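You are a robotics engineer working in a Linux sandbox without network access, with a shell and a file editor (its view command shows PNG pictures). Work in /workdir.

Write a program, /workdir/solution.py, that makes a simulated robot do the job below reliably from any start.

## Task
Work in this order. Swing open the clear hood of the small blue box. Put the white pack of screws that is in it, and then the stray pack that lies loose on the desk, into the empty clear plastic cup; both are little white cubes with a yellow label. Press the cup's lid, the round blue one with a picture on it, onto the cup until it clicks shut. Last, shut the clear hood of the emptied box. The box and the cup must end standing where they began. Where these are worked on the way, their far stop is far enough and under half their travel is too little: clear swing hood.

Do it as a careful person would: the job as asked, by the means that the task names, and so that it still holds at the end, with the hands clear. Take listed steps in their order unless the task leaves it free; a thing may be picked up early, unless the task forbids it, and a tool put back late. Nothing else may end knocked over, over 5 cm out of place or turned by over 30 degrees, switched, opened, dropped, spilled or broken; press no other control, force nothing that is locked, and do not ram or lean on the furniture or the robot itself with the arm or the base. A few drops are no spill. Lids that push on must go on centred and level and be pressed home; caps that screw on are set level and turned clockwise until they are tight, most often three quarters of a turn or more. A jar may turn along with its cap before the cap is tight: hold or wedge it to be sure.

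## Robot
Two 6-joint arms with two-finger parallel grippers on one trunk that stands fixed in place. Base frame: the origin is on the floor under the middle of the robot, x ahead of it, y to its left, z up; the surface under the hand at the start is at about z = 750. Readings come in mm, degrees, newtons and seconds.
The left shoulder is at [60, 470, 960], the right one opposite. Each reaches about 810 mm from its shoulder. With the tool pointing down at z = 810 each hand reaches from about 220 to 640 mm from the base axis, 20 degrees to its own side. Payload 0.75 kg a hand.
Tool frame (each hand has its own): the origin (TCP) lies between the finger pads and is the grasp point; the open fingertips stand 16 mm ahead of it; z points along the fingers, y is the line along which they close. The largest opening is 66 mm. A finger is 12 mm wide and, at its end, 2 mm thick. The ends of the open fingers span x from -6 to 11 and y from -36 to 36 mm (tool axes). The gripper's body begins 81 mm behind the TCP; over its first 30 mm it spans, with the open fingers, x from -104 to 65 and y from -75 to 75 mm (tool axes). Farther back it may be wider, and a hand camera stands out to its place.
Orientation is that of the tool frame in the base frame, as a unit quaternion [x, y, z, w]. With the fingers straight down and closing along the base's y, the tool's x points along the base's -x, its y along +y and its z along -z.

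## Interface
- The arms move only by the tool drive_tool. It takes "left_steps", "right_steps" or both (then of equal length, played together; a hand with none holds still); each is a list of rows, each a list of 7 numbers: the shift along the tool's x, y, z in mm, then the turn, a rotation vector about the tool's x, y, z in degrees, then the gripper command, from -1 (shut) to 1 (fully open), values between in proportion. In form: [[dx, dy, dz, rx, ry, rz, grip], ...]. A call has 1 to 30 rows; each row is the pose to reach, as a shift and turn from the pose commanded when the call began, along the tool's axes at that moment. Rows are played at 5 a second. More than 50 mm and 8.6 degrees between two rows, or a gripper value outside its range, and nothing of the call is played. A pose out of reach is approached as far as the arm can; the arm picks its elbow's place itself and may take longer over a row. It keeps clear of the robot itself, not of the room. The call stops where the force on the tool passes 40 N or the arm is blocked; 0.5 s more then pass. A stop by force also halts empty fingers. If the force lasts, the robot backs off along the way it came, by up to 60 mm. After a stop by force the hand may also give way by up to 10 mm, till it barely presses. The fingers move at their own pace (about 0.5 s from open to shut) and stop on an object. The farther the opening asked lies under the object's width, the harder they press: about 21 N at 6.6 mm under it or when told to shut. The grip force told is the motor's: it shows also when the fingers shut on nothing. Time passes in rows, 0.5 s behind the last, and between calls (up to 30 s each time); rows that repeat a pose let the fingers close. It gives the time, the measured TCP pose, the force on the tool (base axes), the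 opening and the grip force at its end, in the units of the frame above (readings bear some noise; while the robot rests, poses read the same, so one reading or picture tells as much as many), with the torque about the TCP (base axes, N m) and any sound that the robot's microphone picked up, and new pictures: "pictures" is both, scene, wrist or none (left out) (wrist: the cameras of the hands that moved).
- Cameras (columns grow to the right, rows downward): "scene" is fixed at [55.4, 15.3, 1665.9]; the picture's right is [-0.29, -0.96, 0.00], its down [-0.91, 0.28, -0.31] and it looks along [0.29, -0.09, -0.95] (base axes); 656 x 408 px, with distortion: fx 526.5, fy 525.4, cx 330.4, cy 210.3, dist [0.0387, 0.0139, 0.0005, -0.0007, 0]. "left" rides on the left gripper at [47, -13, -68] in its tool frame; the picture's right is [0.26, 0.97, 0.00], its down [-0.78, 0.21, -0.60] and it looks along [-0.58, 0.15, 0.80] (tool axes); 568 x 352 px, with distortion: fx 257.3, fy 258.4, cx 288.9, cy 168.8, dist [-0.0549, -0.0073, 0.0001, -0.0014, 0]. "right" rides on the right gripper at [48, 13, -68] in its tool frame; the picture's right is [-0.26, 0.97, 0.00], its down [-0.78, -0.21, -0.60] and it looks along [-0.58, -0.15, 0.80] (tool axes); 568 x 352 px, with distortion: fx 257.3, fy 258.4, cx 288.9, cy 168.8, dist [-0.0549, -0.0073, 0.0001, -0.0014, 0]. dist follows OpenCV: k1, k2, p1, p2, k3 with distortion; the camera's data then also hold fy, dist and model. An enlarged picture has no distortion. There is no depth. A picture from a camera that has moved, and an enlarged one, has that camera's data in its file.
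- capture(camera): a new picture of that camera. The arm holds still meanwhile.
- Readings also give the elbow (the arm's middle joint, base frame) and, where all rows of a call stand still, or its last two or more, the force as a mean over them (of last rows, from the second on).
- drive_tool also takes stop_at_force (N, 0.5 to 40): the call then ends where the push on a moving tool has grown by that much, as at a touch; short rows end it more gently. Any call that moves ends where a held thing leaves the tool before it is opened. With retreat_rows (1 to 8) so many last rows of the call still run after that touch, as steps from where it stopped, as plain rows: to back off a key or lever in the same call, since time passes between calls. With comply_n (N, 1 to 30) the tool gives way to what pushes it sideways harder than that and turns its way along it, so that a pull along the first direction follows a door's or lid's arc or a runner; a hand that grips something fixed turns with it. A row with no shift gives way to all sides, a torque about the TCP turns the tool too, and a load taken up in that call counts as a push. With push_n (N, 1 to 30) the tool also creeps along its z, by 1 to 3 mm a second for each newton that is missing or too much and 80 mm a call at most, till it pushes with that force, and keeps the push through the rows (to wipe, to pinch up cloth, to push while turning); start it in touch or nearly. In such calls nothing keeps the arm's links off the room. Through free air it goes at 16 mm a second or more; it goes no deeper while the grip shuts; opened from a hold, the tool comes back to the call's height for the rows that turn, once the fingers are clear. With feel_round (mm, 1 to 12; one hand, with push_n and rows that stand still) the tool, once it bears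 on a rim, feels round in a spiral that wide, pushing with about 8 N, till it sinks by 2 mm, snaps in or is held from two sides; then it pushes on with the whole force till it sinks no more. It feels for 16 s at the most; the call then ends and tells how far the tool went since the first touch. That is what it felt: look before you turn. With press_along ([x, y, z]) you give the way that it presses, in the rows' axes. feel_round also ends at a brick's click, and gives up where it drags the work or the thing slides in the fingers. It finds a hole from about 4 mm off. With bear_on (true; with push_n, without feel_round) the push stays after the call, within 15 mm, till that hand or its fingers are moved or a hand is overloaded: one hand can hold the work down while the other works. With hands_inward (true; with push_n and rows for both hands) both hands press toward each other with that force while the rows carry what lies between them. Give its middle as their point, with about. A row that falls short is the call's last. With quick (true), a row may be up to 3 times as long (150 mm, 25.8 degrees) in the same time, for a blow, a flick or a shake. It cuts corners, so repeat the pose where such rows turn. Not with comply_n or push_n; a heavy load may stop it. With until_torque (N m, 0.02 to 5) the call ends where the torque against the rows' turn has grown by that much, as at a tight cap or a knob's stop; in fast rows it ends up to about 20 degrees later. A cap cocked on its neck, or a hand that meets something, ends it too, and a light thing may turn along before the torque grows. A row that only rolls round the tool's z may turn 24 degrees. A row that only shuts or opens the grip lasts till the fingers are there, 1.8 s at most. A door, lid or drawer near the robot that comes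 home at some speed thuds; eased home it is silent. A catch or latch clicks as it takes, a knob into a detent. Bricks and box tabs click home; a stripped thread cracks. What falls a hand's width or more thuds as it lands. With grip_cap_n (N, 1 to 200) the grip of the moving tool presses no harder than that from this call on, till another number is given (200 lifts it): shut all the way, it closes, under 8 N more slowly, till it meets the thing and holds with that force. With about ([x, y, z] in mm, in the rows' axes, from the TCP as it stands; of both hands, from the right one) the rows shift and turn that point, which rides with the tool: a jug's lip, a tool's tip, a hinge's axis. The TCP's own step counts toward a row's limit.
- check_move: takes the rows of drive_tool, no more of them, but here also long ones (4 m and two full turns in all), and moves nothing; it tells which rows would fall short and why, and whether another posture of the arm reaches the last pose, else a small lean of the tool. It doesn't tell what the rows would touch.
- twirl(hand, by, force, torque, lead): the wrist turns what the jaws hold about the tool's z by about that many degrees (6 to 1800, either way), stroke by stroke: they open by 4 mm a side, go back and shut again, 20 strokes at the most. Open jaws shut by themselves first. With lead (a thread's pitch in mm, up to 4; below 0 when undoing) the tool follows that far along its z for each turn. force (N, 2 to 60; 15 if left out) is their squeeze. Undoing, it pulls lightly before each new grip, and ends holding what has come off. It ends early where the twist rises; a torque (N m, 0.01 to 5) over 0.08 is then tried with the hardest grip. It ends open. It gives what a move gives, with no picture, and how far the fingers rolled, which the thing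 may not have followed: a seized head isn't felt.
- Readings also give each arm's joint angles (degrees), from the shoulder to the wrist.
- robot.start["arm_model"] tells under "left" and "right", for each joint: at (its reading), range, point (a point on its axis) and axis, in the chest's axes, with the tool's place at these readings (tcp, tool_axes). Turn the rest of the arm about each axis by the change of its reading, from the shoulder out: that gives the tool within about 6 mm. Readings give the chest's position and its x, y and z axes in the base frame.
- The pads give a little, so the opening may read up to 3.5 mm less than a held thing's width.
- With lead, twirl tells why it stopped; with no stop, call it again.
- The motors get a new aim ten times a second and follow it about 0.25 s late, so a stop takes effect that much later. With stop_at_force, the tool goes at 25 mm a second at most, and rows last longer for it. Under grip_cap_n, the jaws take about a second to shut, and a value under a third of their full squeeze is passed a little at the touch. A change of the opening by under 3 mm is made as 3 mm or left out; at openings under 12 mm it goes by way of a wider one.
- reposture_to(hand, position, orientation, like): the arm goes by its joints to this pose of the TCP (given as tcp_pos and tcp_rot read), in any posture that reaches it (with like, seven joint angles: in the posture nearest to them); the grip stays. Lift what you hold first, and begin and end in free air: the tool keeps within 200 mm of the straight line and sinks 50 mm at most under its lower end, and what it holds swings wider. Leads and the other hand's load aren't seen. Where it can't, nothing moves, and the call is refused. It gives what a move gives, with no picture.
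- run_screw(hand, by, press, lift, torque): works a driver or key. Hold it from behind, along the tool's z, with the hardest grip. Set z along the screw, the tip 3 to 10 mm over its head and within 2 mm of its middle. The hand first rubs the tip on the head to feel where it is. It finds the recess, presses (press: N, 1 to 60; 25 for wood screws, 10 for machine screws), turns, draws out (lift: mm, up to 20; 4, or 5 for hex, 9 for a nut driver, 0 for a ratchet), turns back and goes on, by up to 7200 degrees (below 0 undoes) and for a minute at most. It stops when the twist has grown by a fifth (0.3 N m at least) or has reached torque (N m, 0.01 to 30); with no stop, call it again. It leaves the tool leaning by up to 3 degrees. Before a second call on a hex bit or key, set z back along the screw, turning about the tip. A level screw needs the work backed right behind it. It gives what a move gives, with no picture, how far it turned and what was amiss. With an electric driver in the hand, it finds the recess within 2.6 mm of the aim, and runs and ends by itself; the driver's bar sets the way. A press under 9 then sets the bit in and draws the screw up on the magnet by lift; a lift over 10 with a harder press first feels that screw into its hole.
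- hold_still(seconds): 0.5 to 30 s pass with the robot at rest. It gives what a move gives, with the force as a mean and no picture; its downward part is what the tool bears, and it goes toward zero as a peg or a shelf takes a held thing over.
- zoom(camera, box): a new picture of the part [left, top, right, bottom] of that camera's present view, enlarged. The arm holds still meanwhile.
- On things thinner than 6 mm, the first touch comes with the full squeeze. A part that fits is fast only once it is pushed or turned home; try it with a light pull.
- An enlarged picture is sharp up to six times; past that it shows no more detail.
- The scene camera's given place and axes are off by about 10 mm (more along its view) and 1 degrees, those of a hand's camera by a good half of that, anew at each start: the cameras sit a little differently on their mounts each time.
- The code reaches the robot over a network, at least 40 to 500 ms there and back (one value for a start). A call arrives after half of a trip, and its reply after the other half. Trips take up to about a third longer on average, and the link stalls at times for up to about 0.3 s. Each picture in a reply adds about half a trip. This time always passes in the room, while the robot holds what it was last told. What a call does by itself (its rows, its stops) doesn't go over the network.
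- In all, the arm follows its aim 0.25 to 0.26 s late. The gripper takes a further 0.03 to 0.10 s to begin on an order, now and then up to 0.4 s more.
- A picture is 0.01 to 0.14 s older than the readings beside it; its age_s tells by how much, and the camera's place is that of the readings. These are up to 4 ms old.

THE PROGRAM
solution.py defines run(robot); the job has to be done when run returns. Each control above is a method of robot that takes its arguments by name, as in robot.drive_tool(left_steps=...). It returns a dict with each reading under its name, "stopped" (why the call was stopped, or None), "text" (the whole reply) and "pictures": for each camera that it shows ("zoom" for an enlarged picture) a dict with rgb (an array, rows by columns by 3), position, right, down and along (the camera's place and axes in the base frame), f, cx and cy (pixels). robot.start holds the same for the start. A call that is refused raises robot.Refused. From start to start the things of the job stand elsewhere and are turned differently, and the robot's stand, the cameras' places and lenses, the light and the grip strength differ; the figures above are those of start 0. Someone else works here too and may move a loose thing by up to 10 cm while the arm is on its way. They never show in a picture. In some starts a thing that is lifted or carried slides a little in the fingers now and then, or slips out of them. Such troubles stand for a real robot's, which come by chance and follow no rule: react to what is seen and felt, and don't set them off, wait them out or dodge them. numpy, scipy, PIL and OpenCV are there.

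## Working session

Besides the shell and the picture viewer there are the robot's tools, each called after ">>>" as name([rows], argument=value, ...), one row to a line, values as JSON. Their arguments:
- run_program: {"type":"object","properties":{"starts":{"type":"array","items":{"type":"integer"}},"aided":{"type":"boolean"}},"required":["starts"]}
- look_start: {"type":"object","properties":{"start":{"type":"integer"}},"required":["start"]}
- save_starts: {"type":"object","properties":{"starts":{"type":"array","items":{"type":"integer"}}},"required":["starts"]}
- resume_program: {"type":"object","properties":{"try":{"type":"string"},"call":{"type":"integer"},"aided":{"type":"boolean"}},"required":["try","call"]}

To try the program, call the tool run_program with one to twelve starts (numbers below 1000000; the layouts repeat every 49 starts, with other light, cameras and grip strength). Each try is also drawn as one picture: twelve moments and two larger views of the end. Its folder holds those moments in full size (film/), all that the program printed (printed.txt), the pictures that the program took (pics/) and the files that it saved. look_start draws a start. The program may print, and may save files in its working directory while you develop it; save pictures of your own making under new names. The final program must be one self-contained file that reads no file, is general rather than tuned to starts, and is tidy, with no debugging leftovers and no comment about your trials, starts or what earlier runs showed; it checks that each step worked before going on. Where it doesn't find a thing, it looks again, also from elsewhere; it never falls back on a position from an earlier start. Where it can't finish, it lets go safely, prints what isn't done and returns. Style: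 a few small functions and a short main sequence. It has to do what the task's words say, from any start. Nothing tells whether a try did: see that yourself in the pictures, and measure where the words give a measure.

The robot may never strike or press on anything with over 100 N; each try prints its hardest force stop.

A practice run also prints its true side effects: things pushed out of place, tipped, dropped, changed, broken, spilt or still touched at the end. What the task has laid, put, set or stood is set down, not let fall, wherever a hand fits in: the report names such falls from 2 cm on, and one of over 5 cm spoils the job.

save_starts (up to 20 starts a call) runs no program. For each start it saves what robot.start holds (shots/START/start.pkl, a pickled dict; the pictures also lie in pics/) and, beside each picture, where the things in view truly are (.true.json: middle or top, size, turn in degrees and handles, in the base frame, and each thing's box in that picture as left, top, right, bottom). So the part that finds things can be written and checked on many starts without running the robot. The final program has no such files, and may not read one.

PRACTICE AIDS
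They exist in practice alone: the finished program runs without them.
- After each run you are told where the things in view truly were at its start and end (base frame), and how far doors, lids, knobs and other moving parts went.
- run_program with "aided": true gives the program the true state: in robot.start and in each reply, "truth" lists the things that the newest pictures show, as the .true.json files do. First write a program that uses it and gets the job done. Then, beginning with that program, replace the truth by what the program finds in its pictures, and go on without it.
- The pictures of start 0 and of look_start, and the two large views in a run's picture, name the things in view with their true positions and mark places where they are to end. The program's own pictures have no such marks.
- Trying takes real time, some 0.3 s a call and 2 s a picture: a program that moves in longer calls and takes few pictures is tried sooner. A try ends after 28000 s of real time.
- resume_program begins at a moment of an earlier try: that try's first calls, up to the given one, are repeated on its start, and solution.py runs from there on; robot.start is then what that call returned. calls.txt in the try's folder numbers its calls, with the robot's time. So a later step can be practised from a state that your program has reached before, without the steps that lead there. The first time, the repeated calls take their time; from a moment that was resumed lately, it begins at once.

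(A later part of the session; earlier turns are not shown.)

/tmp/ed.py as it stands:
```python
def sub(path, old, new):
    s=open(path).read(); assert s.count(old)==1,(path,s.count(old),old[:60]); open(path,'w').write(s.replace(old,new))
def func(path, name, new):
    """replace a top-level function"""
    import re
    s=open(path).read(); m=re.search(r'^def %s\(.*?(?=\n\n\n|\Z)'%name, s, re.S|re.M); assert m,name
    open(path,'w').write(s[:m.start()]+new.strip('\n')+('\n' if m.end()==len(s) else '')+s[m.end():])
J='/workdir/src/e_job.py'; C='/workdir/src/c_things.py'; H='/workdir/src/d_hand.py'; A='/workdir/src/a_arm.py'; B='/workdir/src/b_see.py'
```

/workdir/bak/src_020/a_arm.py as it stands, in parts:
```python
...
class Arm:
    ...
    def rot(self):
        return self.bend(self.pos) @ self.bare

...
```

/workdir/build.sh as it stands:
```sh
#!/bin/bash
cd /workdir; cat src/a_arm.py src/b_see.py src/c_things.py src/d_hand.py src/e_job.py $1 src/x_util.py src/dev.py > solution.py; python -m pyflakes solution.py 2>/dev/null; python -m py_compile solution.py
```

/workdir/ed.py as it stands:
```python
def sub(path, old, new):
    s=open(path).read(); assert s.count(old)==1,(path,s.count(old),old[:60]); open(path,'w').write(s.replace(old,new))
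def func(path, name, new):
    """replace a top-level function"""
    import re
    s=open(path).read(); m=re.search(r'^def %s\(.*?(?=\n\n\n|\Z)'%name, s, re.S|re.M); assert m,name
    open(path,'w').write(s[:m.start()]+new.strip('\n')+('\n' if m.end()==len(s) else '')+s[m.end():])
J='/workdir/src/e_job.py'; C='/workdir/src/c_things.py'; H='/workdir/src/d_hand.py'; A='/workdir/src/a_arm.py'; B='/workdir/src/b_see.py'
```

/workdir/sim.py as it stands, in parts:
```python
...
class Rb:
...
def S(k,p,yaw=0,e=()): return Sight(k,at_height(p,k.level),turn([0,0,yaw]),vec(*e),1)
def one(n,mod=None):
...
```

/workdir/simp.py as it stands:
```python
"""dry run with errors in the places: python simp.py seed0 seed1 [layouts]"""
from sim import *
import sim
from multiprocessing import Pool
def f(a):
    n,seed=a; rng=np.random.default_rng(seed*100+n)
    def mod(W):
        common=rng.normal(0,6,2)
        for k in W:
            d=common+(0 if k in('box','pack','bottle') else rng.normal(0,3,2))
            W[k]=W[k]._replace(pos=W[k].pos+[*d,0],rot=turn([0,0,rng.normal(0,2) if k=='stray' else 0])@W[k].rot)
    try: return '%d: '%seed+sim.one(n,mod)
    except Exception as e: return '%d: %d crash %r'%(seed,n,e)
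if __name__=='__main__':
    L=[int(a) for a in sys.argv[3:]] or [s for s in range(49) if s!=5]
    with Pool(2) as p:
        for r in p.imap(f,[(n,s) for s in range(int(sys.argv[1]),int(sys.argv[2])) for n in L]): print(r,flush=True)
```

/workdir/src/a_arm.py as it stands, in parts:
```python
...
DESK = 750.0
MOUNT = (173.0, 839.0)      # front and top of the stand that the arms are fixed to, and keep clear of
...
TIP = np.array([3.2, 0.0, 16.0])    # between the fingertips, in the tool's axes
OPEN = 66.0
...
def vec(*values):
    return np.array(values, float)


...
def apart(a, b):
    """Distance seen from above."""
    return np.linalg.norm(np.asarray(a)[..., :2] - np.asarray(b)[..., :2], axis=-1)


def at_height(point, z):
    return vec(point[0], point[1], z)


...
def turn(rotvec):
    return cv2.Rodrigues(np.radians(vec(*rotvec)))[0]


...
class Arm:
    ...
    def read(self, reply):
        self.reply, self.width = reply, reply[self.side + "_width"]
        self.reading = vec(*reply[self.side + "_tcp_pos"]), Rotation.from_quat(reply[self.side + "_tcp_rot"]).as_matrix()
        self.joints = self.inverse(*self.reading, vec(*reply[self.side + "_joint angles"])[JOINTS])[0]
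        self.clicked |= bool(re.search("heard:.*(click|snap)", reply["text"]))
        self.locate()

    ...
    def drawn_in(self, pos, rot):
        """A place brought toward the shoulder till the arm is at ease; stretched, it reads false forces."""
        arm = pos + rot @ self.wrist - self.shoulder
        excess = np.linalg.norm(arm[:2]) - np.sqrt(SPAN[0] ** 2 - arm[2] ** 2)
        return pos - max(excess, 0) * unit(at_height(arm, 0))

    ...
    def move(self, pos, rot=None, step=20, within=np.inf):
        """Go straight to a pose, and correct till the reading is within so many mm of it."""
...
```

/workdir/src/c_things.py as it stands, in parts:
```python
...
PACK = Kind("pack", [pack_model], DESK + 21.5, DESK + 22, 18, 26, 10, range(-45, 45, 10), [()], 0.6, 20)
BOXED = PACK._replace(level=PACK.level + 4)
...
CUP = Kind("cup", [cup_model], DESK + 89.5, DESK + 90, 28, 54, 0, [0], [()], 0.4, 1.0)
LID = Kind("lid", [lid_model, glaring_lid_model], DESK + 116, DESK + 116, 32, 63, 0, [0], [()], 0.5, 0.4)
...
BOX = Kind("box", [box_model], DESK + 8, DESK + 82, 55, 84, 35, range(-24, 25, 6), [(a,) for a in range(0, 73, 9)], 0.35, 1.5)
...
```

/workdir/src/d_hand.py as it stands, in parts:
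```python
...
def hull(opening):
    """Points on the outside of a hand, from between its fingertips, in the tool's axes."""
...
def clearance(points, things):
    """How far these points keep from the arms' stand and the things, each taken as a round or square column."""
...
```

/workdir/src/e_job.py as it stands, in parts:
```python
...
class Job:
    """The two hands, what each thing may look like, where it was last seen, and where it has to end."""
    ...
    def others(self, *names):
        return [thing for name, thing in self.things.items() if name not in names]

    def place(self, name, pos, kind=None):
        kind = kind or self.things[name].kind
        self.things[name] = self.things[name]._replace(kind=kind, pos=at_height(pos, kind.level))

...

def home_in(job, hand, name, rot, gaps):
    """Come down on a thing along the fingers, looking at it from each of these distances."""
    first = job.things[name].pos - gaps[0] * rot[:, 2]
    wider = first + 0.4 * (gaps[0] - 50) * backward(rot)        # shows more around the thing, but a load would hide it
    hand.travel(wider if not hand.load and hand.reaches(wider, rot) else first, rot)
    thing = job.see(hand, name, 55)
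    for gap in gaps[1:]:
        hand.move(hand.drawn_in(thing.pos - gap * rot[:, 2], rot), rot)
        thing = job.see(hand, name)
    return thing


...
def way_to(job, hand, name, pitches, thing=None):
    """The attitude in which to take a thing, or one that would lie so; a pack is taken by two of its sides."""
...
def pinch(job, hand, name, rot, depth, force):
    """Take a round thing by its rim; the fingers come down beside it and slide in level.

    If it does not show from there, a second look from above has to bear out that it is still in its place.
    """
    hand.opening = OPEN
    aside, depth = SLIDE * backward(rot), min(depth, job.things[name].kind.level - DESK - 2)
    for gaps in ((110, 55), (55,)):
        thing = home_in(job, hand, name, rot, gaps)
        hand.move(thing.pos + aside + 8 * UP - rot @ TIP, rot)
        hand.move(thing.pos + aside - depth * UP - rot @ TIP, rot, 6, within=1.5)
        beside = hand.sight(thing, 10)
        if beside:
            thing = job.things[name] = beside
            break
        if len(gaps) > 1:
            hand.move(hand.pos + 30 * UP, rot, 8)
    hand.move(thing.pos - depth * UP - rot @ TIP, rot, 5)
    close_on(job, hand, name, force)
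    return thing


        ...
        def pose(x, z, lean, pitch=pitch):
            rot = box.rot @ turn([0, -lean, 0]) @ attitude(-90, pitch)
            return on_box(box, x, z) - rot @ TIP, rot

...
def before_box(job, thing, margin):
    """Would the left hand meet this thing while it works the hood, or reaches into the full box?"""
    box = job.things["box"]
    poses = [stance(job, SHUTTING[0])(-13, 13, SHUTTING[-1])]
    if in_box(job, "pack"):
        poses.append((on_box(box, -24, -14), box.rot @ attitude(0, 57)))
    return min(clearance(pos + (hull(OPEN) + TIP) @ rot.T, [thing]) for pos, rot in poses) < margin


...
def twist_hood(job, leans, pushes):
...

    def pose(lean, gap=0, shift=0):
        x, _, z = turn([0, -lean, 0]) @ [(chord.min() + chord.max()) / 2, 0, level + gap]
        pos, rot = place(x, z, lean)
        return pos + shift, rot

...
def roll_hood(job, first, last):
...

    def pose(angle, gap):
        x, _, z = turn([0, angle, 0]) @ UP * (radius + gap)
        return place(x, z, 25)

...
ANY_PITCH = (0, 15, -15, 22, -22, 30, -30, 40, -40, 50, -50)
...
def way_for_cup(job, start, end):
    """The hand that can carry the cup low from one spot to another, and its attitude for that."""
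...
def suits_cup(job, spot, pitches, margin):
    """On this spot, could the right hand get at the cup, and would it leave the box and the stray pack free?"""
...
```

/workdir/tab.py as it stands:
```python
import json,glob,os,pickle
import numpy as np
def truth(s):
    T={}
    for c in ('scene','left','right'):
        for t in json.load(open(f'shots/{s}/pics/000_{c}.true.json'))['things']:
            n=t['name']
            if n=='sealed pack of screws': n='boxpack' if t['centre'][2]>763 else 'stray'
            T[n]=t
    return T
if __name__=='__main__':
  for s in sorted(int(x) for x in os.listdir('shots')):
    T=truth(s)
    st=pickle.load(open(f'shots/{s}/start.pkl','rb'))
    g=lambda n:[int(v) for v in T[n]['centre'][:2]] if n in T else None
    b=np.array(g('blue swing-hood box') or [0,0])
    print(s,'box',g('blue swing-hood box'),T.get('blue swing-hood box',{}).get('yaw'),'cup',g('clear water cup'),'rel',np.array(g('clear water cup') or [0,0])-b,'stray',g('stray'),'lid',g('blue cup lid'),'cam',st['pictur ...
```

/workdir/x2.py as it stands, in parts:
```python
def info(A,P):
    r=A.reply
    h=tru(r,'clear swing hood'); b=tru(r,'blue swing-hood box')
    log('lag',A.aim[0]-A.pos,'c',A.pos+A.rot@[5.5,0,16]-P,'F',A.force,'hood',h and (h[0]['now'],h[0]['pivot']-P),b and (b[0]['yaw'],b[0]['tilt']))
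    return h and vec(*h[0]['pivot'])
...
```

```bash
cd /workdir; cat > t23.py <<'EOF'
from sim import *
n,seed=map(int,sys.argv[1:3])
rb=Rb(n); T=truth(n); b=T['clear swing hood']['pivot']
W={'box':S(BOX,b,0,[0]),'lid':S(LID,[b[0]+7-49,b[1]-325]),'cup':S(CUP,T['clear water cup']['centre']),'stray':S(PACK,T['stray']['centre'],(T['stray']['yaw']+45)%90-45),'bottle':S(CUP,[b[0]+66,b[1]+204]),'pack':S(BOXED,[b[0]-5,b[1]])}
rng=np.random.default_rng(seed*100+n); common=rng.normal(0,6,2)
for k in W:
    d=common+(0 if k in('box','pack','bottle') else rng.normal(0,3,2))
    W[k]=W[k]._replace(pos=W[k].pos+[*d,0],rot=turn([0,0,rng.normal(0,2) if k=='stray' else 0])@W[k].rot)
job=Job.__new__(Job); job.troubles=0; job.left,job.right=rb.arms['left'],rb.arms['right']; job.untouched=True
job.things={k:W[k] for k in ('box','lid','cup','stray')}; print({k:t.pos[:2] for k,t in job.things.items()})
cup=job.things['cup']; play=(vec(6, 10, 0), vec(-8, -4, 0), vec(5, -8, 0))
print('suits',suits_cup(job,cup.pos,(0,10),14),before_box(job,cup,14),way_to(job,job.right,'cup',(0,10)) is not None)
for y in range(0,-401,-20):
    row=''
    for x in range(-190,-29,20):
        sp=at_height(job.things['box'].pos,DESK)+[x,y,0]
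        tr=copy(job); tr.things=dict(job.things); tr.place('cup',sp)
        c=clearance(sp,job.others('cup'))
        row+=' %3d%s%s%s%s'%(c,'B' if before_box(job,tr.things['cup'],20) else '.', '.' if way_to(tr,job.right,'cup',[0]) is not None else 'r' if way_to(tr,job.right,'cup',[10]) is not None else 'R','.' if any(way_to(tr,h,'stray',ANY_PITCH) is not None for h in (job.right,job.left)) else 'S','w' if c>60 and way_for_cup(job,cup.pos,sp) is None else '.')
    print('%4d'%y,row)
EOF
python t23.py 46 0; python t23.py 40 2
```

```text
{'box': array([419., 132.]), 'lid': array([ 376., -191.]), 'cup': array([286.,  21.]), 'stray': array([ 366., -136.])}
suits False True True
   0   55BR..  75BR..  95BR..  88BR..  68BR..  48BR..  28BR..   8BR..  -7BR..
 -20   55Br..  75Br..  95BR..  88BR..  68BR..  48BR..  28BR..   8BR..  -7BR..
 -40   55Br..  75Br..  95Br..  88Br..  68BR..  48BR..  28BR..   8BR..  -2BR..
 -60   55B...  75B...  95Br..  91Br..  72Br..  53Br..  36BR..  22BR..  18BR..
 -80   55B...  75B...  95B...  98B...  80B...  64Br..  50Br..  40Br..  38BR..
-100   55B...  75B...  95B... 108B...  92B...  78B...  66B...  59Br..  58Br..
-120   55B...  75B...  95B... 115B... 106B...  94B...  84B...  79B...  78Br..
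-140   55B...  75B...  95B... 115B... 122B.S. 111B.S. 103B.S.  99B.S.  98B.S.
-160   55B...  75B...  95B... 115B.S. 107B.S. 100B.S.  96B.S.  93B.S.  94B.S.
-180   55B...  75B...  95B.S. 100B.S.  89B.S.  81B.S.  76B.S.  73B.S.  75B.S.
-200   55B...  75B...  95B.S.  85B.S.  72B.S.  62B.S.  57B.S.  53B.S.  55B.S.
-220   55B...  75B.S.  91B.S.  73B.S.  57B.S.  44B.S.  37B.S.  34B.S.  36B.S.
-240   55B...  75B...  84B.S.  65B.S.  46B.S.  29B.S.  17B.S.  14B.S.  19B.S.
-260   55B...  75B...  82B...  62B.S.  42B.S.  22B.S.   2B.S.  -3B.S.  11B.S.
-280   55B...  75B...  83B...  64B...  45B.S.  25B.S.   5B.S.   0BRS.   9BRS.
-300   55B...  75B...  78B...  58B...  39B...  20B.S.   3BRS.  -7BR..  -5BRS.
-320   55B...  75B...  75B...  55B...  35B...  15B...  -4BR.. -23BR.. -18BR..
-340   55B...  75B...  77B...  57B...  37B...  18B...   0BR.. -12BR.. -10BR..
-360   55B...  75B...  81B...  63B...  45B...  28B...  14B...   6Br..   7Br..
-380   55B...  75B...  89B...  72B...  56B...  42B...  31B...  26B...  27B...
-400   55B...  75B...  95B...  84B...  70B...  58B...  50B...  46B...  46B...
{'box': array([424.,  74.]), 'lid': array([ 386., -253.]), 'cup': array([291., -54.]), 'stray': array([ 253., -353.])}
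suits False True True
   0   61B...  81B... 101Br..  88Br..  68Br..  48Br..  28BR..   8BR..  -7BR..
 -20   61B...  81B... 101B...  88B...  68Br..  48Br..  28Br..   8BR..  -7BR..
 -40   61B...  81B... 101B...  88B...  68B...  48B...  28Br..   8Br..  -2Br..
 -60   61B...  81B... 101B...  91B...  72B...  53B...  36B...  22Br..  18Br..
 -80   61B...  81B... 101B...  98B...  80B...  64B...  50B...  40B...  38B...
-100   61B...  81B... 101B... 108B...  92B...  78B...  66B...  59B...  58B...
-120   61B...  81B... 101B... 120B... 106B...  94B...  84B...  79B...  78B...
-140   61B...  81B... 101B... 121B... 122B... 111B... 103B...  99B...  98B...
-160   61B...  81B... 101B... 121B... 138B... 129B... 122B... 118B... 118B...
-180   61B...  81B... 101B... 121B... 131B... 123B... 118B... 115B... 115B...
-200   61B...  81B... 101B... 121B... 113B... 105B...  99B...  95B...  95B...
-220   61B...  81B... 101B... 108B...  96B...  86B...  79B...  75B...  75B...
-240   61B...  81B... 101B...  94B...  80B...  69B...  60B...  55B...  55B...
-260   61B...  81B...  98B...  81B...  66B...  52B...  42B...  36B...  35B...
-280   61B...  81B...  89B...  71B...  53B...  37B...  24B...  16B...  16BR..
-300   61B...  81B...  82B...  63B...  44B...  26B...   9Br..  -2BR..  -3BR..
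-320   61B...  81B...  79B...  59B...  40B...  20B...   0BR.. -18BR.. -20BR..
-340   61B...  71B...  73B...  60B...  40B...  21B...   2BR.. -14BR.. -15BR..
-360   56B...  51B...  53B...  62B...  47B...  29B...  14B...   3Br..   2Br..
-380   38B...  31B...  35B...  46B...  57B...  42B...  30B...  22B...  22B...
-400   19B.S.  12B.S.  18B.S.  35B.S.  54B...  57B...  48B...  42B...  42B...
```

```bash
cd /workdir; cat > /tmp/e4.py <<'EOF'
exec(open('/workdir/ed.py').read())
func(H,'clearance','''
def gap(points, thing):
    """How far these points keep from a thing, taken as a round or square column."""
    kind, beyond = thing.kind, np.abs((points - thing.pos) @ thing.rot)[..., :2] - thing.kind.square
    beside = np.linalg.norm(np.maximum(beyond, 0), axis=-1) + kind.square - kind.width / 2
    return np.maximum(beside, points[..., 2] - kind.top).min()


def clearance(points, things):
    """How far these points keep from the things and from the arms' stand."""
    return min([(points[..., ::2] - MOUNT).max(-1).min()] + [gap(points, thing) for thing in things])
''')
sub(J,'min(clearance(pos + (hull(OPEN) + TIP) @ rot.T, [thing]) for','min(gap(pos + (hull(OPEN) + TIP) @ rot.T, thing) for')
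s=open(J).read()
# local names that would shadow gap()
s=s.replace('for gap in gaps[1:]:\n        hand.move(hand.drawn_in(thing.pos - gap *','for distance in distances[1:]:\n        hand.move(hand.drawn_in(thing.pos - distance *')
s=s.replace('rot, gaps)','rot, distances)').replace('gaps[0]','distances[0]').replace('for gaps in','for distances in').replace('len(gaps)','len(distances)')
s=s.replace('def pose(lean, gap=0, shift=0)','def pose(lean, above=0, shift=0)').replace('level + gap]','level + above]').replace('def pose(angle, gap)','def pose(angle, above)').replace('(radius + gap)','(radius + above)')
open(J,'w').write(s)
EOF
python /tmp/e4.py; ./build.sh; grep -n 'gap' src/e_job.py; OMP_NUM_THREADS=1 python simp.py 0 10 > v/p1.txt 2>&1; grep -c . v/p1.txt; grep -E 'Trouble|crash' v/p1.txt | sed 's/Trouble: there is//g; s/Not done.*/FAIL/' | cut -c1-190
```

```text
273:    return min(gap(pos + (hull(OPEN) + TIP) @ rot.T, thing) for pos, rot in poses) < margin
Still running in the background as job /tmp/bash_jobs.1000/4d4f63b3bd5f (pid 5158).
```

```bash
cd /workdir; cat /tmp/bash_jobs.1000/4d4f63b3bd5f/rc 2>/dev/null; grep -c . v/p1.txt; grep -E 'Trouble|crash' v/p1.txt | sed 's/Trouble: there is//g; s/Not done.*/FAIL/' | cut -c1-190; pgrep -f simp.py
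```

```text
0
480
1: 37 l:pack[-130.  -60.]  no way to the stray r:stray[-170. -340.] Done. rows 1764 | lid 4 put_in_cup/move_pack/take_pack
5: 37 l:pack[-110. -100.]  no way to the stray r:stray[-150. -280.] Done. rows 1769 | jump -15 sd/set_down/travel; lid 4 put_in_cup/move_pack/take_pack
8: 33 cup55r10  no room for the pack l:pack[-170.  -60.] cup55r10late Done. rows 1731 | 
9: 33 cup59l0  no room for the pack l:pack[-130. -280.] cup59l0late Done. rows 1574 | elbow 39 return_cup/cc/carry_cup; stray 4 let_go/sd/set_down
9: 37 l:pack[-110. -100.]  no way to the stray r:stray[-150. -260.] Done. rows 1859 | lid 3 put_in_cup/move_pack/take_pack
```

```bash
cd /workdir; cp -r src bak/src_041b; cat > simm.py <<'EOF'
"""dry run with a thing moved: python simm.py seed0 seed1 [layouts]"""
from sim import *
import sim
from multiprocessing import Pool
def mk(n,seed,info):
    rng=np.random.default_rng(seed*100+n+7777)
    def mod(W):
        k=['cup','stray'][seed%2]
        for _ in range(99):
            a=rng.uniform(0,6.28); p=W[k].pos+rng.uniform(50,100)*vec(np.cos(a),np.sin(a),0)
            if p[0]>215 and p[0]<W['box'].pos[0]+60 and all(apart(p,t.pos)>W[k].kind.radius+(20 if o=='lid' else t.kind.radius)+12 for o,t in W.items() if o not in (k,'pack')): break
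        W[k]=W[k]._replace(pos=p,rot=turn([0,0,rng.uniform(-45,45)])); info.append('%s%s box%s'%(k,p[:2],W['box'].pos[:2]))
    return mod
def f(a):
    n,seed=a; info=[]
    try: r=sim.one(n,mk(n,seed,info))
    except Exception as e: r='%d crash %r'%(n,e)
    return '%d: %s %s'%(seed,info[0],r)
if __name__=='__main__':
    L=[int(a) for a in sys.argv[3:]] or [s for s in range(49) if s!=5]
    with Pool(2) as p:
        for r in p.imap(f,[(n,s) for s in range(int(sys.argv[1]),int(sys.argv[2])) for n in L]): print(r,flush=True)
EOF
OMP_NUM_THREADS=1 python simm.py 0 4 > v/m0.txt 2>&1; grep -c . v/m0.txt; grep -E 'Trouble|crash' v/m0.txt | sed 's/Trouble: there is//g; s/Not done.*/FAIL/' | cut -c1-190
```

```text
192
0: cup[425.  41.] box[572. 175.] 17 cup69l10  no room for the pack l:pack[-170. -320.] cup69l10late Done. rows 1489 | elbow 38 shut_cup/lay/lay_lid
```

```bash
cd /workdir; cat > src/0_head.py <<'EOF'
"""Open the box's hood, put both packs of screws into the cup, press the lid on, and shut the hood.

Things are found by fitting their outlines to the pictures: roughly in the scene camera, then closely
in the camera of the hand that works on them. The left hand works the hood and empties the box, the
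right one fills and shuts the cup. A cup that stands in the way is set aside and brought back.
"""
EOF
cat > final.sh <<'EOF'
#!/bin/bash
cd /workdir; cat src/0_head.py src/a_arm.py src/b_see.py src/c_things.py src/d_hand.py src/e_job.py | grep -v '#DBG' > solution.py; python -m pyflakes solution.py; python -m py_compile solution.py; wc -l solution.py; awk 'length>120{print FILENAME": "FNR": "length}' solution.py
EOF
chmod +x final.sh; ./final.sh; python -m pyflakes --version; ./build.sh
```

```text
1292 solution.py
solution.py: 108: 121
solution.py: 486: 126
solution.py: 701: 124
solution.py: 756: 124
solution.py: 817: 126
solution.py: 911: 123
solution.py: 1182: 132
python3.13: No module named pyflakes
python3.13: No module named pyflakes
```

>>> run_program(starts=[492,579,576,585,580,572,557,558,559,562], aided=true)

```text
start 492: the program ran to its end; ended at 640 s after 305 calls; force stops 0; side effects: none; picture: runs/042_start492/film.png
truly, at the start (base frame, mm): clear swing hood middle [468.0, 75.0, 803.0], turned to -0.0 degrees (shut 0.0, open 72.0); sealed pack of screws middle [467.0, 75.0, 765.0], turned -90.0 degrees; clear water cup middle [437.0, -6.0, 795.0], turned 179.0 degrees; sealed pack of screws middle [379.0, -285.0, 761.0], turned -128.0 degrees; blue cup lid middle [430.0, -250.0, 863.0], turned -90.0 degrees; blue bottle cap middle [538.0, 279.0, 1061.0], turned -50.0 degrees; white talc bottle middle [430.0, -250.0, 803.0], turned -90.0 degrees; large water bottle middle [538.0, 279.0, 907.0], turned -50.0 degrees; blue swing-hood box middle [479.0, 75.0, 772.0], turned -90.0 degrees; loudspeaker module middle [534.0, -168.0, 755.0], turned -87.0 degrees; white phone battery middle [583.0, -146.0, 755.0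], turned -87.0 degrees; opened grey phone middle [597.0, -145.0, 753.0], turned -87.0 degrees; used tissue wad middle [596.0, -201.0, 753.0]; red precision screwdriver middle [609.0, -46.0, 754.0], turned -131.0 degrees; steel wristwatch middle [732.0, 63.0, 899.0], turned -62.0 degrees; black main board middle [647.0, -142.0, 755.0], turned -87.0 degrees
truly, at the end (base frame, mm): clear swing hood middle [473.0, 73.0, 803.0], turned to -0.0 degrees (shut 0.0, open 72.0); sealed pack of screws middle [436.0, 1.0, 780.0], turned 125.0 degrees; clear water cup middle [435.0, 0.0, 795.0], turned 176.0 degrees; blue bottle cap middle [538.0, 279.0, 1061.0], turned -50.0 degrees; large water bottle middle [538.0, 279.0, 907.0], turned -50.0 degrees; black head mount plate middle [524.0, -494.0, 758.0], turned -86.0 degrees; short side strap middle [522.0, -459.0, 757.0]; black head strap middle [568.0, -496.0, 759.0]; light blue taped cable middle [536.0, -653.0, 713.0]; white talc bottle cap middle [430.0, -250.0, 855.0], turned -90.0 degrees
truly, parts that move: clear swing hood turns from 0 (shut) to 72 (open) degrees: -0 at the start, -0 to 72 on the way, -0 at the end; watch bracelet end turns from 0 (shut) to 100 (open) degrees: -0 at the start, -0 to -0 on the way, -0 at the end
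Done.

start 579: the program ran to its end; ended at 688 s after 362 calls; force stops 1, the hardest at 45 N; side effects: none; picture: runs/042_start579/film.png
truly, at the start (base frame, mm): clear swing hood middle [418.0, 75.0, 803.0], turned to -0.0 degrees (shut 0.0, open 72.0); sealed pack of screws middle [417.0, 75.0, 765.0], turned -90.0 degrees; clear water cup middle [289.0, -51.0, 795.0], turned -67.0 degrees; sealed pack of screws middle [244.0, -349.0, 761.0], turned 110.0 degrees; blue cup lid middle [380.0, -250.0, 863.0], turned -90.0 degrees; white talc bottle middle [380.0, -250.0, 803.0], turned -90.0 degrees; blue bottle cap middle [488.0, 279.0, 1061.0], turned -50.0 degrees; loudspeaker module middle [484.0, -168.0, 755.0], turned -87.0 degrees; green main board middle [566.0, -300.0, 755.0], turned 112.0 degrees; used tissue wad middle [546.0, -201.0, 753.0]; white phone battery middle [533.0, -146.0, 755.0], turned -87.0 degrees; short side strap middle [472.0, -459.0, 757.0]; opened grey phone middle [547.0, -145.0, 753.0], turned -87.0 degrees; opened black phone middle [609.0, -283.0, 753.0], turned 112.0 degrees; black phone battery middle [619.0, -279.0, 755.0], turned 112.0 degrees; blue film strip middle [609.0, -338.0, 750.0], turned -90.0 degrees
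truly, at the end (base frame, mm): clear swing hood middle [418.0, 68.0, 803.0], turned to -0.0 degrees (shut 0.0, open 72.0); sealed pack of screws middle [285.0, -51.0, 781.0], turned 155.0 degrees; clear water cup middle [285.0, -51.0, 795.0], turned -60.0 degrees; large water bottle middle [488.0, 279.0, 907.0], turned -50.0 degrees; black head mount plate middle [474.0, -495.0, 758.0], turned -86.0 degrees; short side strap middle [472.0, -459.0, 757.0]; black head strap middle [518.0, -497.0, 759.0]; light blue taped cable middle [486.0, -653.0, 713.0]; white talc bottle cap middle [380.0, -250.0, 855.0], turned -90.0 degrees; white talc bottle middle [380.0, -250.0, 803.0], turned -90.0 degrees
truly, parts that move: clear swing hood turns from 0 (shut) to 72 (open) degrees: -0 at the start, -0 to 72 on the way, -0 at the end; watch bracelet end turns from 0 (shut) to 100 (open) degrees: -0 at the start, -0 to -0 on the way, -0 at the end; warmer switch slides from 0 (shut) to 16 (open) mm: -0 at the start, -0 to -0 on the way, -0 at the end
Trouble: the stray is not where it was
The stray does not show.
Done.

start 576: the program ran to its end; ended at 536 s after 254 calls; force stops 0; side effects: none; picture: runs/042_start576/film.png
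truly, at the start (base frame, mm): clear swing hood middle [518.0, 75.0, 803.0], turned to -0.0 degrees (shut 0.0, open 72.0); sealed pack of screws middle [517.0, 75.0, 765.0], turned -90.0 degrees; clear water cup middle [551.0, -303.0, 795.0], turned -74.0 degrees; sealed pack of screws middle [423.0, -248.0, 761.0], turned 44.0 degrees; blue swing-hood box middle [529.0, 75.0, 772.0], turned -90.0 degrees; blue bottle cap middle [588.0, 279.0, 1061.0], turned -50.0 degrees; blue cup lid middle [480.0, -250.0, 863.0], turned -90.0 degrees; large water bottle middle [588.0, 279.0, 907.0], turned -50.0 degrees; white talc bottle middle [480.0, -250.0, 803.0], turned -90.0 degrees; red precision screwdriver middle [659.0, -46.0, 754.0], turned -131.0 degrees; loudspeaker module middle [584.0, -168.0, 755.0], turned -87.0 degrees; white phone battery middle [633.0, -146.0, 755.0], turned -87.0 degrees; opened grey phone middle [647.0, -145.0, 753.0], turned -87.0 degrees; steel wristwatch middle [782.0, 62.0, 899.0], turned -62.0 degrees
truly, at the end (base frame, mm): clear swing hood middle [517.0, 75.0, 803.0], turned to -0.0 degrees (shut 0.0, open 72.0); sealed pack of screws middle [549.0, -303.0, 782.0], turned 168.0 degrees; clear water cup middle [549.0, -302.0, 795.0], turned -76.0 degrees; sealed pack of screws middle [548.0, -304.0, 804.0], turned 138.0 degrees; blue bottle cap middle [588.0, 279.0, 1061.0], turned -50.0 degrees; large water bottle middle [588.0, 279.0, 907.0], turned -50.0 degrees; black head mount plate middle [574.0, -495.0, 758.0], turned -86.0 degrees; short side strap middle [572.0, -459.0, 757.0]; white talc bottle cap middle [480.0, -250.0, 855.0], turned -90.0 degrees; blue cup lid middle [549.0, -302.0, 840.0], turned -152.0 degrees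; black head strap middle [618.0, -497.0, 759.0]; light blue taped cable middle [586.0, -653.0, 713.0]
truly, parts that move: clear swing hood turns from 0 (shut) to 72 (open) degrees: -0 at the start, -0 to 72 on the way, -0 at the end; watch bracelet end turns from 0 (shut) to 100 (open) degrees: -0 at the start, -0 to -0 on the way, -0 at the end; black phone power key slides from 0 (shut) to 1 (open) mm: -0 at the start, -0 to -0 on the way, -0 at the end
Done.

start 585: the program ran to its end; ended at 610 s after 317 calls; force stops 0; side effects: none; picture: runs/042_start585/film.png
truly, at the start (base frame, mm): clear swing hood middle [418.0, 125.0, 803.0], turned to -0.0 degrees (shut 0.0, open 72.0); sealed pack of screws middle [417.0, 125.0, 765.0], turned -90.0 degrees; clear water cup middle [293.0, 18.0, 795.0], turned 40.0 degrees; sealed pack of screws middle [369.0, -142.0, 761.0], turned 100.0 degrees; blue cup lid middle [380.0, -200.0, 863.0], turned -90.0 degrees; white talc bottle middle [380.0, -200.0, 803.0], turned -90.0 degrees; large water bottle middle [488.0, 329.0, 907.0], turned -50.0 degrees; blue swing-hood box middle [429.0, 125.0, 772.0], turned -90.0 degrees; loudspeaker module middle [484.0, -118.0, 755.0], turned -87.0 degrees; white phone battery middle [533.0, -96.0, 755.0], turned -87.0 degrees; opened grey phone middle [547.0, -95.0, 753.0], turned -87.0 degrees; used tissue wad middle [546.0, -151.0, 753.0]; red precision screwdriver middle [559.0, 4.0, 754.0], turned -131.0 degrees; black main board middle [596.0, -92.0, 755.0], turned -87.0 degrees; steel wristwatch middle [682.0, 112.0, 899.0], turned -62.0 degrees; green main board middle [566.0, -250.0, 755.0], turned 112.0 degrees
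truly, at the end (base frame, mm): clear swing hood middle [417.0, 124.0, 803.0], turned to -0.0 degrees (shut 0.0, open 72.0); sealed pack of screws middle [295.0, 24.0, 780.0], turned 58.0 degrees; clear water cup middle [294.0, 23.0, 795.0], turned 44.0 degrees; sealed pack of screws middle [296.0, 25.0, 802.0], turned -35.0 degrees; large water bottle middle [488.0, 329.0, 907.0], turned -50.0 degrees; black head mount plate middle [474.0, -445.0, 758.0], turned -86.0 degrees; light blue taped cable middle [486.0, -603.0, 713.0]; short side strap middle [472.0, -409.0, 757.0]; black head strap middle [518.0, -447.0, 759.0]
truly, parts that move: clear swing hood turns from 0 (shut) to 72 (open) degrees: -0 at the start, -0 to 72 on the way, -0 at the end; watch bracelet end turns from 0 (shut) to 100 (open) degrees: -0 at the start, -0 to -0 on the way, -0 at the end; warmer switch slides from 0 (shut) to 16 (open) mm: -0 at the start, -0 to -0 on the way, -0 at the end
Done.

start 580: the program ran to its end; ended at 712 s after 351 calls; force stops 0; side effects: none; picture: runs/042_start580/film.png
truly, at the start (base frame, mm): clear swing hood middle [518.0, 125.0, 803.0], turned to -0.0 degrees (shut 0.0, open 72.0); sealed pack of screws middle [517.0, 125.0, 765.0], turned -90.0 degrees; clear water cup middle [341.0, 98.0, 795.0], turned 123.0 degrees; sealed pack of screws middle [396.0, -215.0, 761.0], turned -11.0 degrees; blue cup lid middle [480.0, -200.0, 863.0], turned -90.0 degrees; white talc bottle middle [480.0, -200.0, 803.0], turned -90.0 degrees; blue bottle cap middle [588.0, 329.0, 1061.0], turned -50.0 degrees; loudspeaker module middle [584.0, -118.0, 755.0], turned -87.0 degrees; large water bottle middle [588.0, 329.0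, 907.0], turned -50.0 degrees; blue swing-hood box middle [529.0, 125.0, 772.0], turned -90.0 degrees; white phone battery middle [633.0, -96.0, 755.0], turned -87.0 degrees; opened grey phone middle [647.0, -95.0, 753.0], turned -87.0 degrees; used tissue wad middle [646.0, -151.0, 753.0]; red precision screwdriver middle [659.0, 4.0, 754.0], turned -131.0 degrees; black main board middle [696.0, -92.0, 755.0], turned -87.0 degrees
truly, at the end (base frame, mm): clear swing hood middle [517.0, 128.0, 803.0], turned to -0.0 degrees (shut 0.0, open 72.0); sealed pack of screws middle [340.0, 98.0, 780.0], turned -127.0 degrees; clear water cup middle [340.0, 99.0, 795.0], turned 117.0 degrees; sealed pack of screws middle [339.0, 97.0, 802.0], turned 62.0 degrees; blue bottle cap middle [588.0, 329.0, 1061.0], turned -50.0 degrees; large water bottle middle [588.0, 329.0, 907.0], turned -50.0 degrees; blue cup lid middle [340.0, 99.0, 840.0], turned -62.0 degrees; black head mount plate middle [574.0, -445.0, 758.0], turned -86.0 degrees
truly, parts that move: clear swing hood turns from 0 (shut) to 72 (open) degrees: -0 at the start, -0 to 72 on the way, -0 at the end; watch bracelet end turns from 0 (shut) to 100 (open) degrees: -0 at the start, -0 to -0 on the way, -0 at the end
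Trouble: the stray is not where it was
Done.

start 572: the program ran to its end; ended at 660 s after 368 calls; force stops 1, the hardest at 40 N; side effects: none; picture: runs/042_start572/film.png
truly, at the start (base frame, mm): clear swing hood middle [518.0, 125.0, 803.0], turned to -0.0 degrees (shut 0.0, open 72.0); sealed pack of screws middle [517.0, 125.0, 765.0], turned -90.0 degrees; clear water cup middle [407.0, 31.0, 795.0], turned -165.0 degrees; sealed pack of screws middle [317.0, -154.0, 761.0], turned 102.0 degrees; blue cup lid middle [480.0, -200.0, 863.0], turned -90.0 degrees; white talc bottle middle [480.0, -200.0, 803.0], turned -90.0 degrees; blue swing-hood box middle [529.0, 125.0, 772.0], turned -90.0 degrees; large water bottle middle [588.0, 329.0, 907.0], turned -50.0 degrees; loudspeaker module middle [584.0, -118.0, 755.0], turned -87.0 degrees; white phone battery middle [633.0, -96.0, 755.0], turned -87.0 degrees; used tissue wad middle [646.0, -151.0, 753.0]; opened grey phone middle [647.0, -95.0, 753.0], turned -87.0 degrees; red precision screwdriver middle [659.0, 4.0, 754.0], turned -131.0 degrees; green main board middle [666.0, -250.0, 755.0], turned 112.0 degrees
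truly, at the end (base frame, mm): clear swing hood middle [516.0, 125.0, 803.0], turned to -0.0 degrees (shut 0.0, open 72.0); sealed pack of screws middle [406.0, 34.0, 780.0], turned -114.0 degrees; clear water cup middle [406.0, 34.0, 795.0], turned -165.0 degrees; sealed pack of screws middle [406.0, 36.0, 802.0], turned 154.0 degrees; large water bottle middle [588.0, 329.0, 907.0], turned -50.0 degrees; black head mount plate middle [574.0, -445.0, 758.0], turned -86.0 degrees; light blue taped cable middle [586.0, -603.0, 713.0]; short side strap middle [572.0, -409.0, 757.0]
truly, parts that move: clear swing hood turns from 0 (shut) to 72 (open) degrees: -0 at the start, -0 to 72 on the way, -0 at the end; watch bracelet end turns from 0 (shut) to 100 (open) degrees: -0 at the start, -0 to -0 on the way, -0 at the end
Trouble: the right arm was stopped: stopped in row 3 (right hand): the force on the tool passed its limit at 40 N (the readings are from after the stop); the commanded pose is now the measured one
Done.

start 557: the program ran to its end; ended at 546 s after 239 calls; force stops 0; side effects: none; picture: runs/042_start557/film.png
truly, at the start (base frame, mm): clear swing hood middle [468.0, 25.0, 803.0], turned to -0.0 degrees (shut 0.0, open 72.0); sealed pack of screws middle [467.0, 25.0, 765.0], turned -90.0 degrees; clear water cup middle [324.0, -152.0, 795.0], turned -16.0 degrees; sealed pack of screws middle [263.0, -431.0, 761.0], turned 67.0 degrees; blue cup lid middle [430.0, -300.0, 863.0], turned -90.0 degrees; blue swing-hood box middle [479.0, 25.0, 772.0], turned -90.0 degrees; white talc bottle middle [430.0, -300.0, 803.0], turned -90.0 degrees; large water bottle middle [538.0, 229.0, 907.0], turned -50.0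 degrees; short side strap middle [522.0, -509.0, 757.0]; red precision screwdriver middle [609.0, -96.0, 754.0], turned -131.0 degrees; loudspeaker module middle [534.0, -218.0, 755.0], turned -87.0 degrees; black head mount plate middle [524.0, -545.0, 758.0], turned -86.0 degrees; green main board middle [616.0, -350.0, 755.0], turned 112.0 degrees; steel wristwatch middle [732.0, 12.0, 899.0], turned -62.0 degrees; used tissue wad middle [596.0, -251.0, 753.0]; black head strap middle [568.0, -547.0, 759.0]
truly, at the end (base frame, mm): clear swing hood middle [468.0, 25.0, 803.0], turned to -0.0 degrees (shut 0.0, open 72.0); clear water cup middle [320.0, -150.0, 795.0], turned -13.0 degrees; black head mount plate middle [524.0, -545.0, 758.0], turned -86.0 degrees; white talc bottle cap middle [430.0, -300.0, 855.0], turned -90.0 degrees; short side strap middle [522.0, -509.0, 757.0]; large water bottle middle [538.0, 229.0, 907.0], turned -50.0 degrees; black head strap middle [568.0, -547.0, 759.0]; white talc bottle middle [430.0, -300.0, 803.0], turned -90.0 degrees; light blue taped cable middle [536.0, -703.0, 713.0]
truly, parts that move: clear swing hood turns from 0 (shut) to 72 (open) degrees: -0 at the start, -0 to 72 on the way, -0 at the end; watch bracelet end turns from 0 (shut) to 100 (open) degrees: -0 at the start, -0 to -0 on the way, -0 at the end
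Done.

start 558: the program ran to its end; ended at 460 s after 250 calls; force stops 0; side effects: none; picture: runs/042_start558/film.png
truly, at the start (base frame, mm): clear swing hood middle [468.0, 75.0, 803.0], turned to -0.0 degrees (shut 0.0, open 72.0); sealed pack of screws middle [467.0, 75.0, 765.0], turned -90.0 degrees; clear water cup middle [396.0, -175.0, 795.0], turned -158.0 degrees; sealed pack of screws middle [308.0, -216.0, 761.0], turned 57.0 degrees; blue cup lid middle [430.0, -250.0, 863.0], turned -90.0 degrees; blue bottle cap middle [538.0, 279.0, 1061.0], turned -50.0 degrees; white talc bottle middle [430.0, -250.0, 803.0], turned -90.0 degrees; blue swing-hood box middle [479.0, 75.0, 772.0], turned -90.0 degrees; large water bottle middle [538.0, 279.0, 907.0], turned -50.0 degrees; loudspeaker module middle [534.0, -168.0, 755.0], turned -87.0 degrees
truly, at the end (base frame, mm): clear swing hood middle [470.0, 75.0, 803.0], turned to -0.0 degrees (shut 0.0, open 72.0); clear water cup middle [401.0, -177.0, 795.0], turned -171.0 degrees; large water bottle middle [538.0, 279.0, 907.0], turned -50.0 degrees; black head mount plate middle [524.0, -495.0, 758.0], turned -86.0 degrees; short side strap middle [522.0, -459.0, 757.0]; black head strap middle [568.0, -497.0, 759.0]; white talc bottle cap middle [430.0, -250.0, 855.0], turned -90.0 degrees; light blue taped cable middle [536.0, -653.0, 713.0]
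truly, parts that move: clear swing hood turns from 0 (shut) to 72 (open) degrees: -0 at the start, -0 to 72 on the way, -0 at the end; watch bracelet end turns from 0 (shut) to 100 (open) degrees: -0 at the start, -0 to -0 on the way, -0 at the end; warmer switch slides from 0 (shut) to 16 (open) mm: -0 at the start, -0 to -0 on the way, -0 at the end
Done.

start 559: the program ran to its end; ended at 603 s after 279 calls; force stops 0; side effects: none; picture: runs/042_start559/film.png
truly, at the start (base frame, mm): clear swing hood middle [518.0, 75.0, 803.0], turned to -0.0 degrees (shut 0.0, open 72.0); sealed pack of screws middle [517.0, 75.0, 765.0], turned -90.0 degrees; clear water cup middle [465.0, -34.0, 795.0], turned 17.0 degrees; sealed pack of screws middle [346.0, -316.0, 761.0], turned -53.0 degrees; blue cup lid middle [480.0, -250.0, 863.0], turned -90.0 degrees; white talc bottle middle [480.0, -250.0, 803.0], turned -90.0 degrees; blue swing-hood box middle [529.0, 75.0, 772.0], turned -90.0 degrees; large water bottle middle [588.0, 279.0, 907.0], turned -50.0 degrees; loudspeaker module middle [584.0, -168.0, 755.0], turned -87.0 degrees; white phone battery middle [633.0, -146.0, 755.0], turned -87.0 degrees; used tissue wad middle [646.0, -201.0, 753.0]; opened grey phone middle [647.0, -145.0, 753.0], turned -87.0 degrees; red precision screwdriver middle [659.0, -46.0, 754.0], turned -131.0 degrees; green main board middle [666.0, -300.0, 755.0], turned 112.0 degrees; black main board middle [697.0, -142.0, 755.0], turned -87.0 degrees; orange precision screwdriver middle [700.0, -240.0, 754.0], turned 108.0 degrees
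truly, at the end (base frame, mm): clear swing hood middle [516.0, 79.0, 803.0], turned to -0.0 degrees (shut 0.0, open 72.0); clear water cup middle [461.0, -35.0, 795.0], turned 17.0 degrees; large water bottle middle [588.0, 279.0, 907.0], turned -50.0 degrees; short side strap middle [572.0, -459.0, 757.0]; white talc bottle cap middle [480.0, -250.0, 855.0], turned -90.0 degrees
truly, parts that move: clear swing hood turns from 0 (shut) to 72 (open) degrees: -0 at the start, -0 to 72 on the way, -0 at the end; watch bracelet end turns from 0 (shut) to 100 (open) degrees: -0 at the start, -0 to -0 on the way, -0 at the end
Done.

start 562: the program ran to its end; ended at 503 s after 240 calls; force stops 0; side effects: none; picture: runs/042_start562/film.png
truly, at the start (base frame, mm): clear swing hood middle [468.0, 75.0, 803.0], turned to -0.0 degrees (shut 0.0, open 72.0); sealed pack of screws middle [467.0, 75.0, 765.0], turned -90.0 degrees; clear water cup middle [300.0, -184.0, 795.0], turned 178.0 degrees; sealed pack of screws middle [292.0, -349.0, 761.0], turned 48.0 degrees; blue cup lid middle [430.0, -250.0, 863.0], turned -90.0 degrees; white talc bottle middle [430.0, -250.0, 803.0], turned -90.0 degrees; short side strap middle [522.0, -459.0, 757.0]; loudspeaker module middle [534.0, -168.0, 755.0], turned -87.0 degrees; green main board middle [616.0, -300.0, 755.0], turned 112.0 degrees; used tissue wad middle [596.0, -201.0, 753.0]; blue bottle cap middle [538.0, 279.0, 1061.0], turned -50.0 degrees; black head mount plate middle [524.0, -494.0, 758.0], turned -86.0 degrees; white phone battery middle [583.0, -146.0, 755.0], turned -87.0 degrees; black head strap middle [568.0, -496.0, 759.0]; opened grey phone middle [597.0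, -145.0, 753.0], turned -87.0 degrees; opened black phone middle [659.0, -283.0, 753.0], turned 112.0 degrees
truly, at the end (base frame, mm): clear swing hood middle [466.0, 79.0, 803.0], turned to -0.0 degrees (shut 0.0, open 72.0); large water bottle middle [538.0, 279.0, 907.0], turned -50.0 degrees; black head mount plate middle [524.0, -494.0, 758.0], turned -86.0 degrees; short side strap middle [522.0, -459.0, 757.0]; black head strap middle [568.0, -496.0, 759.0]; light blue taped cable middle [536.0, -653.0, 713.0]; white talc bottle cap middle [430.0, -250.0, 855.0], turned -90.0 degrees
truly, parts that move: clear swing hood turns from 0 (shut) to 72 (open) degrees: -0 at the start, -0 to 72 on the way, -0 at the end; watch bracelet end turns from 0 (shut) to 100 (open) degrees: -0 at the start, -0 to -0 on the way, -0 at the end
Done.
```

```bash
cd /workdir; python au.py 042 | cut -c1-220; for s in 579 572; do echo == $s; grep -B3 -A2 'STOPPED' runs/042_start$s/log.txt | cut -c1-190; done; echo; grep -B3 -A2 'STOPPED' runs/041_start494/log.txt | cut -c1-190; grep -E 'survey stray|TROUBLE' runs/042_start579/log.txt | cut -c1-260
```

```text
042_start492 lift 0 tilt {'cup': 2} off {'cup': 6, 'box': 5} lid [([-1, -1, 46], 0)] press ['12'] ['231:snap', '271:click'] []
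042_start557 lift 0 tilt {} off {'cup': 4} lid [([-1, 0, 46], 0)] press ['16'] ['193:snap', '230:click'] []
042_start558 lift 0 tilt {'cup': 2, 'lid': 2} off {'cup': 5, 'box': 2} lid [([-1, -1, 47], 1)] press ['12'] ['200:snap', '241:click'] []
042_start559 lift 0 tilt {'lid': 3} off {'cup': 4, 'box': 5} lid [([0, 0, 46], 1)] press ['16'] ['210:snap', '247:click'] []
042_start562 lift 0 tilt {} off {'cup': 2, 'box': 5} lid [([0, 0, 46], 0)] press ['8'] ['194:snap', '231:click'] []
042_start572 lift 0 tilt {'cup': 3, 'lid': 6} off {'cup': 3, 'box': 2} lid [([0, -2, 47], 3), ([0, 0, 46], 0)] press ['12'] ['211:STOP', '296:snap', '339:click'] [('211', 'the right arm was stopped: stopped in row 3 (rig
042_start576 lift 0 tilt {'lid': 6} off {'cup': 2} lid [([-1, 1, 45], 1)] press [] ['202:snap', '245:click'] []
042_start579 lift 0 tilt {'cup': 2, 'lid': 5} off {'cup': 4, 'box': 7} lid [([0, 0, 46], 0)] press ['16'] ['287:snap', '327:click', '327:STOP'] [('156', 'the stray is not where it was ')]
042_start580 lift 0 tilt {} off {'box': 3} lid [([0, 0, 46], 0)] press ['8'] ['282:snap', '322:click'] [('189', 'the stray is not where it was ')]
042_start585 lift 0 tilt {'cup': 3, 'lid': 3} off {'cup': 5} lid [([-1, 0, 46], 1)] press ['12'] ['246:snap', '285:click'] []
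== 579
[324] twist 27.0 24.5 [-4.5 -1.2 -0.3] 61.8 [  8.2 -17.1  13.6] [('hood', 4.9, [419.0, 69.0, 788.0])]
[325] twist 30.0 27.0 [-4.3 -0.8 -1.7] 63.6 [ 1.9 -7.2 28.9] [('hood', 3.8, [419.0, 69.0, 788.0])]
[326] twist 33.0 29.5 [-4.5 -0.8 -1.3] 62.1 [  2.  -11.   32.6] [('hood', 2.3, [419.0, 69.0, 788.0])]
[327] STOPPED stopped in row 2 (left hand): the force on the tool passed its limit at 45 N (the readings are from after the stop); the commanded pose is now the measured one
[327] SOUND heard: click
[328] eased 57.4 [('hood', 0.0, [422.0, 68.0, 788.0])]
== 572
[208] press 16 [-1.4  0.8  1.7] [ 5.7 12.  25.2] [('screws', [373.0, -14.0, 802.0], 6), ('lid', [369.0, -22.0, 841.0], 5)]
[209] press 19 [-2.  -0.8  1.4] [ 8.2 15.6 26.7] [('screws', [373.0, -15.0, 802.0], 5), ('lid', [369.0, -24.0, 841.0], 6)]
[210] press 22 [-2.1 -0.9  1.3] [ 4.9 10.3 27.8] [('screws', [373.0, -16.0, 802.0], 5), ('lid', [369.0, -24.0, 840.0], 6)]
[211] STOPPED stopped in row 3 (right hand): the force on the tool passed its limit at 40 N (the readings are from after the stop); the commanded pose is now the measured one
[211] TROUBLE the right arm was stopped: stopped in row 3 (right hand): the force on the tool passed its limit at 40 N (the readings are from after the stop); the commanded pose is now the m
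[212] right move [363.9 -18.5 921.4] err [ 0.7 -0.2  1.1] [ 0.3 -0.2 -0. ] F [ 0.3 -0.6 -8.5] w 30.1
--
[326] left move [500.4 124.7 875.3] err [-0.7 -1.8  0.4] [-0.2  0.  -0.2] F [-15.6  12.9  -0.6] w 60.2
[327] left move [515.8 124.7 827.7] err [ 0.1 -0.1  0.3] [0.  0.3 0.2] F [-13.9  11.4   2.5] w 60.2
[328] touch 18.0 [-0.5  0.5 -0.2] 61.1 [-14.1  10.8  13.4]
[329] STOPPED stopped in row 4 (left hand): the held thing left the tool; the commanded pose is now the measured one
[331] twist 18.0 17.0 [-0.3  0.6 -0.6] 61.1 [-0.6 -0.7 16. ] [('hood', 22.7, [521.0, 124.0, 788.0])]
[332] twist 21.0 19.5 [-1.5  1.4 -0.2] 60.8 [ 13.2 -11.8  11.4] [('hood', 19.2, [520.0, 125.0, 788.0])]

[43] touch 24.0 [-2.1  0.1  1.7] 60.7 [ 1.9 -7.9 17.4]
[45] twist 24.0 14.0 [-1.5 -0.1  1.6] 60.7 [-13.7  13.5  18.4] [('hood', 0.3, [473.0, 75.0, 788.0])]
[46] twist 20.8 16.5 [-2.6 -0.2  2.7] 60.7 [-15.3  15.6  17.9] [('hood', 0.3, [473.0, 75.0, 788.0])]
[47] STOPPED stopped in row 2 (left hand): the force on the tool passed its limit at 40 N (the readings are from after the stop); the commanded pose is now the measured one
[48] eased 61.7 [('hood', 15.9, [469.0, 75.0, 788.0])]
[49] left grip 66.0 200 -> 66.0 0.0
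[15] survey stray 771.5 [ 252.  -367.3  772.6] [40.4 42.6 44.  67.1 67.5 86.1] TRUE err [  8.  -18.3] 
[156] TROUBLE the stray is not where it was [('hood', 72.0, [408.0, 72.0, 788.0]), ('screws', [265.0, -73.0, 783.0], 5), ('cup', [265.0, -74.0, 795.0], 0), ('screws', [226.0, -442.0, 761.0], 0), ('lid', [380.0, -250.0, 863.0], 0)]
[170] survey stray 775.5 [432.  126.5 775.5] [46.8 47.4 47.5 49.1 49.5 50.6] TRUE err [167.  199.5] 
[202] survey stray 771.5 [ 227.3 -438.7  772.5] [43.4 56.  57.1 66.3 66.7 87. ] TRUE err [1.3 3.3] 
```

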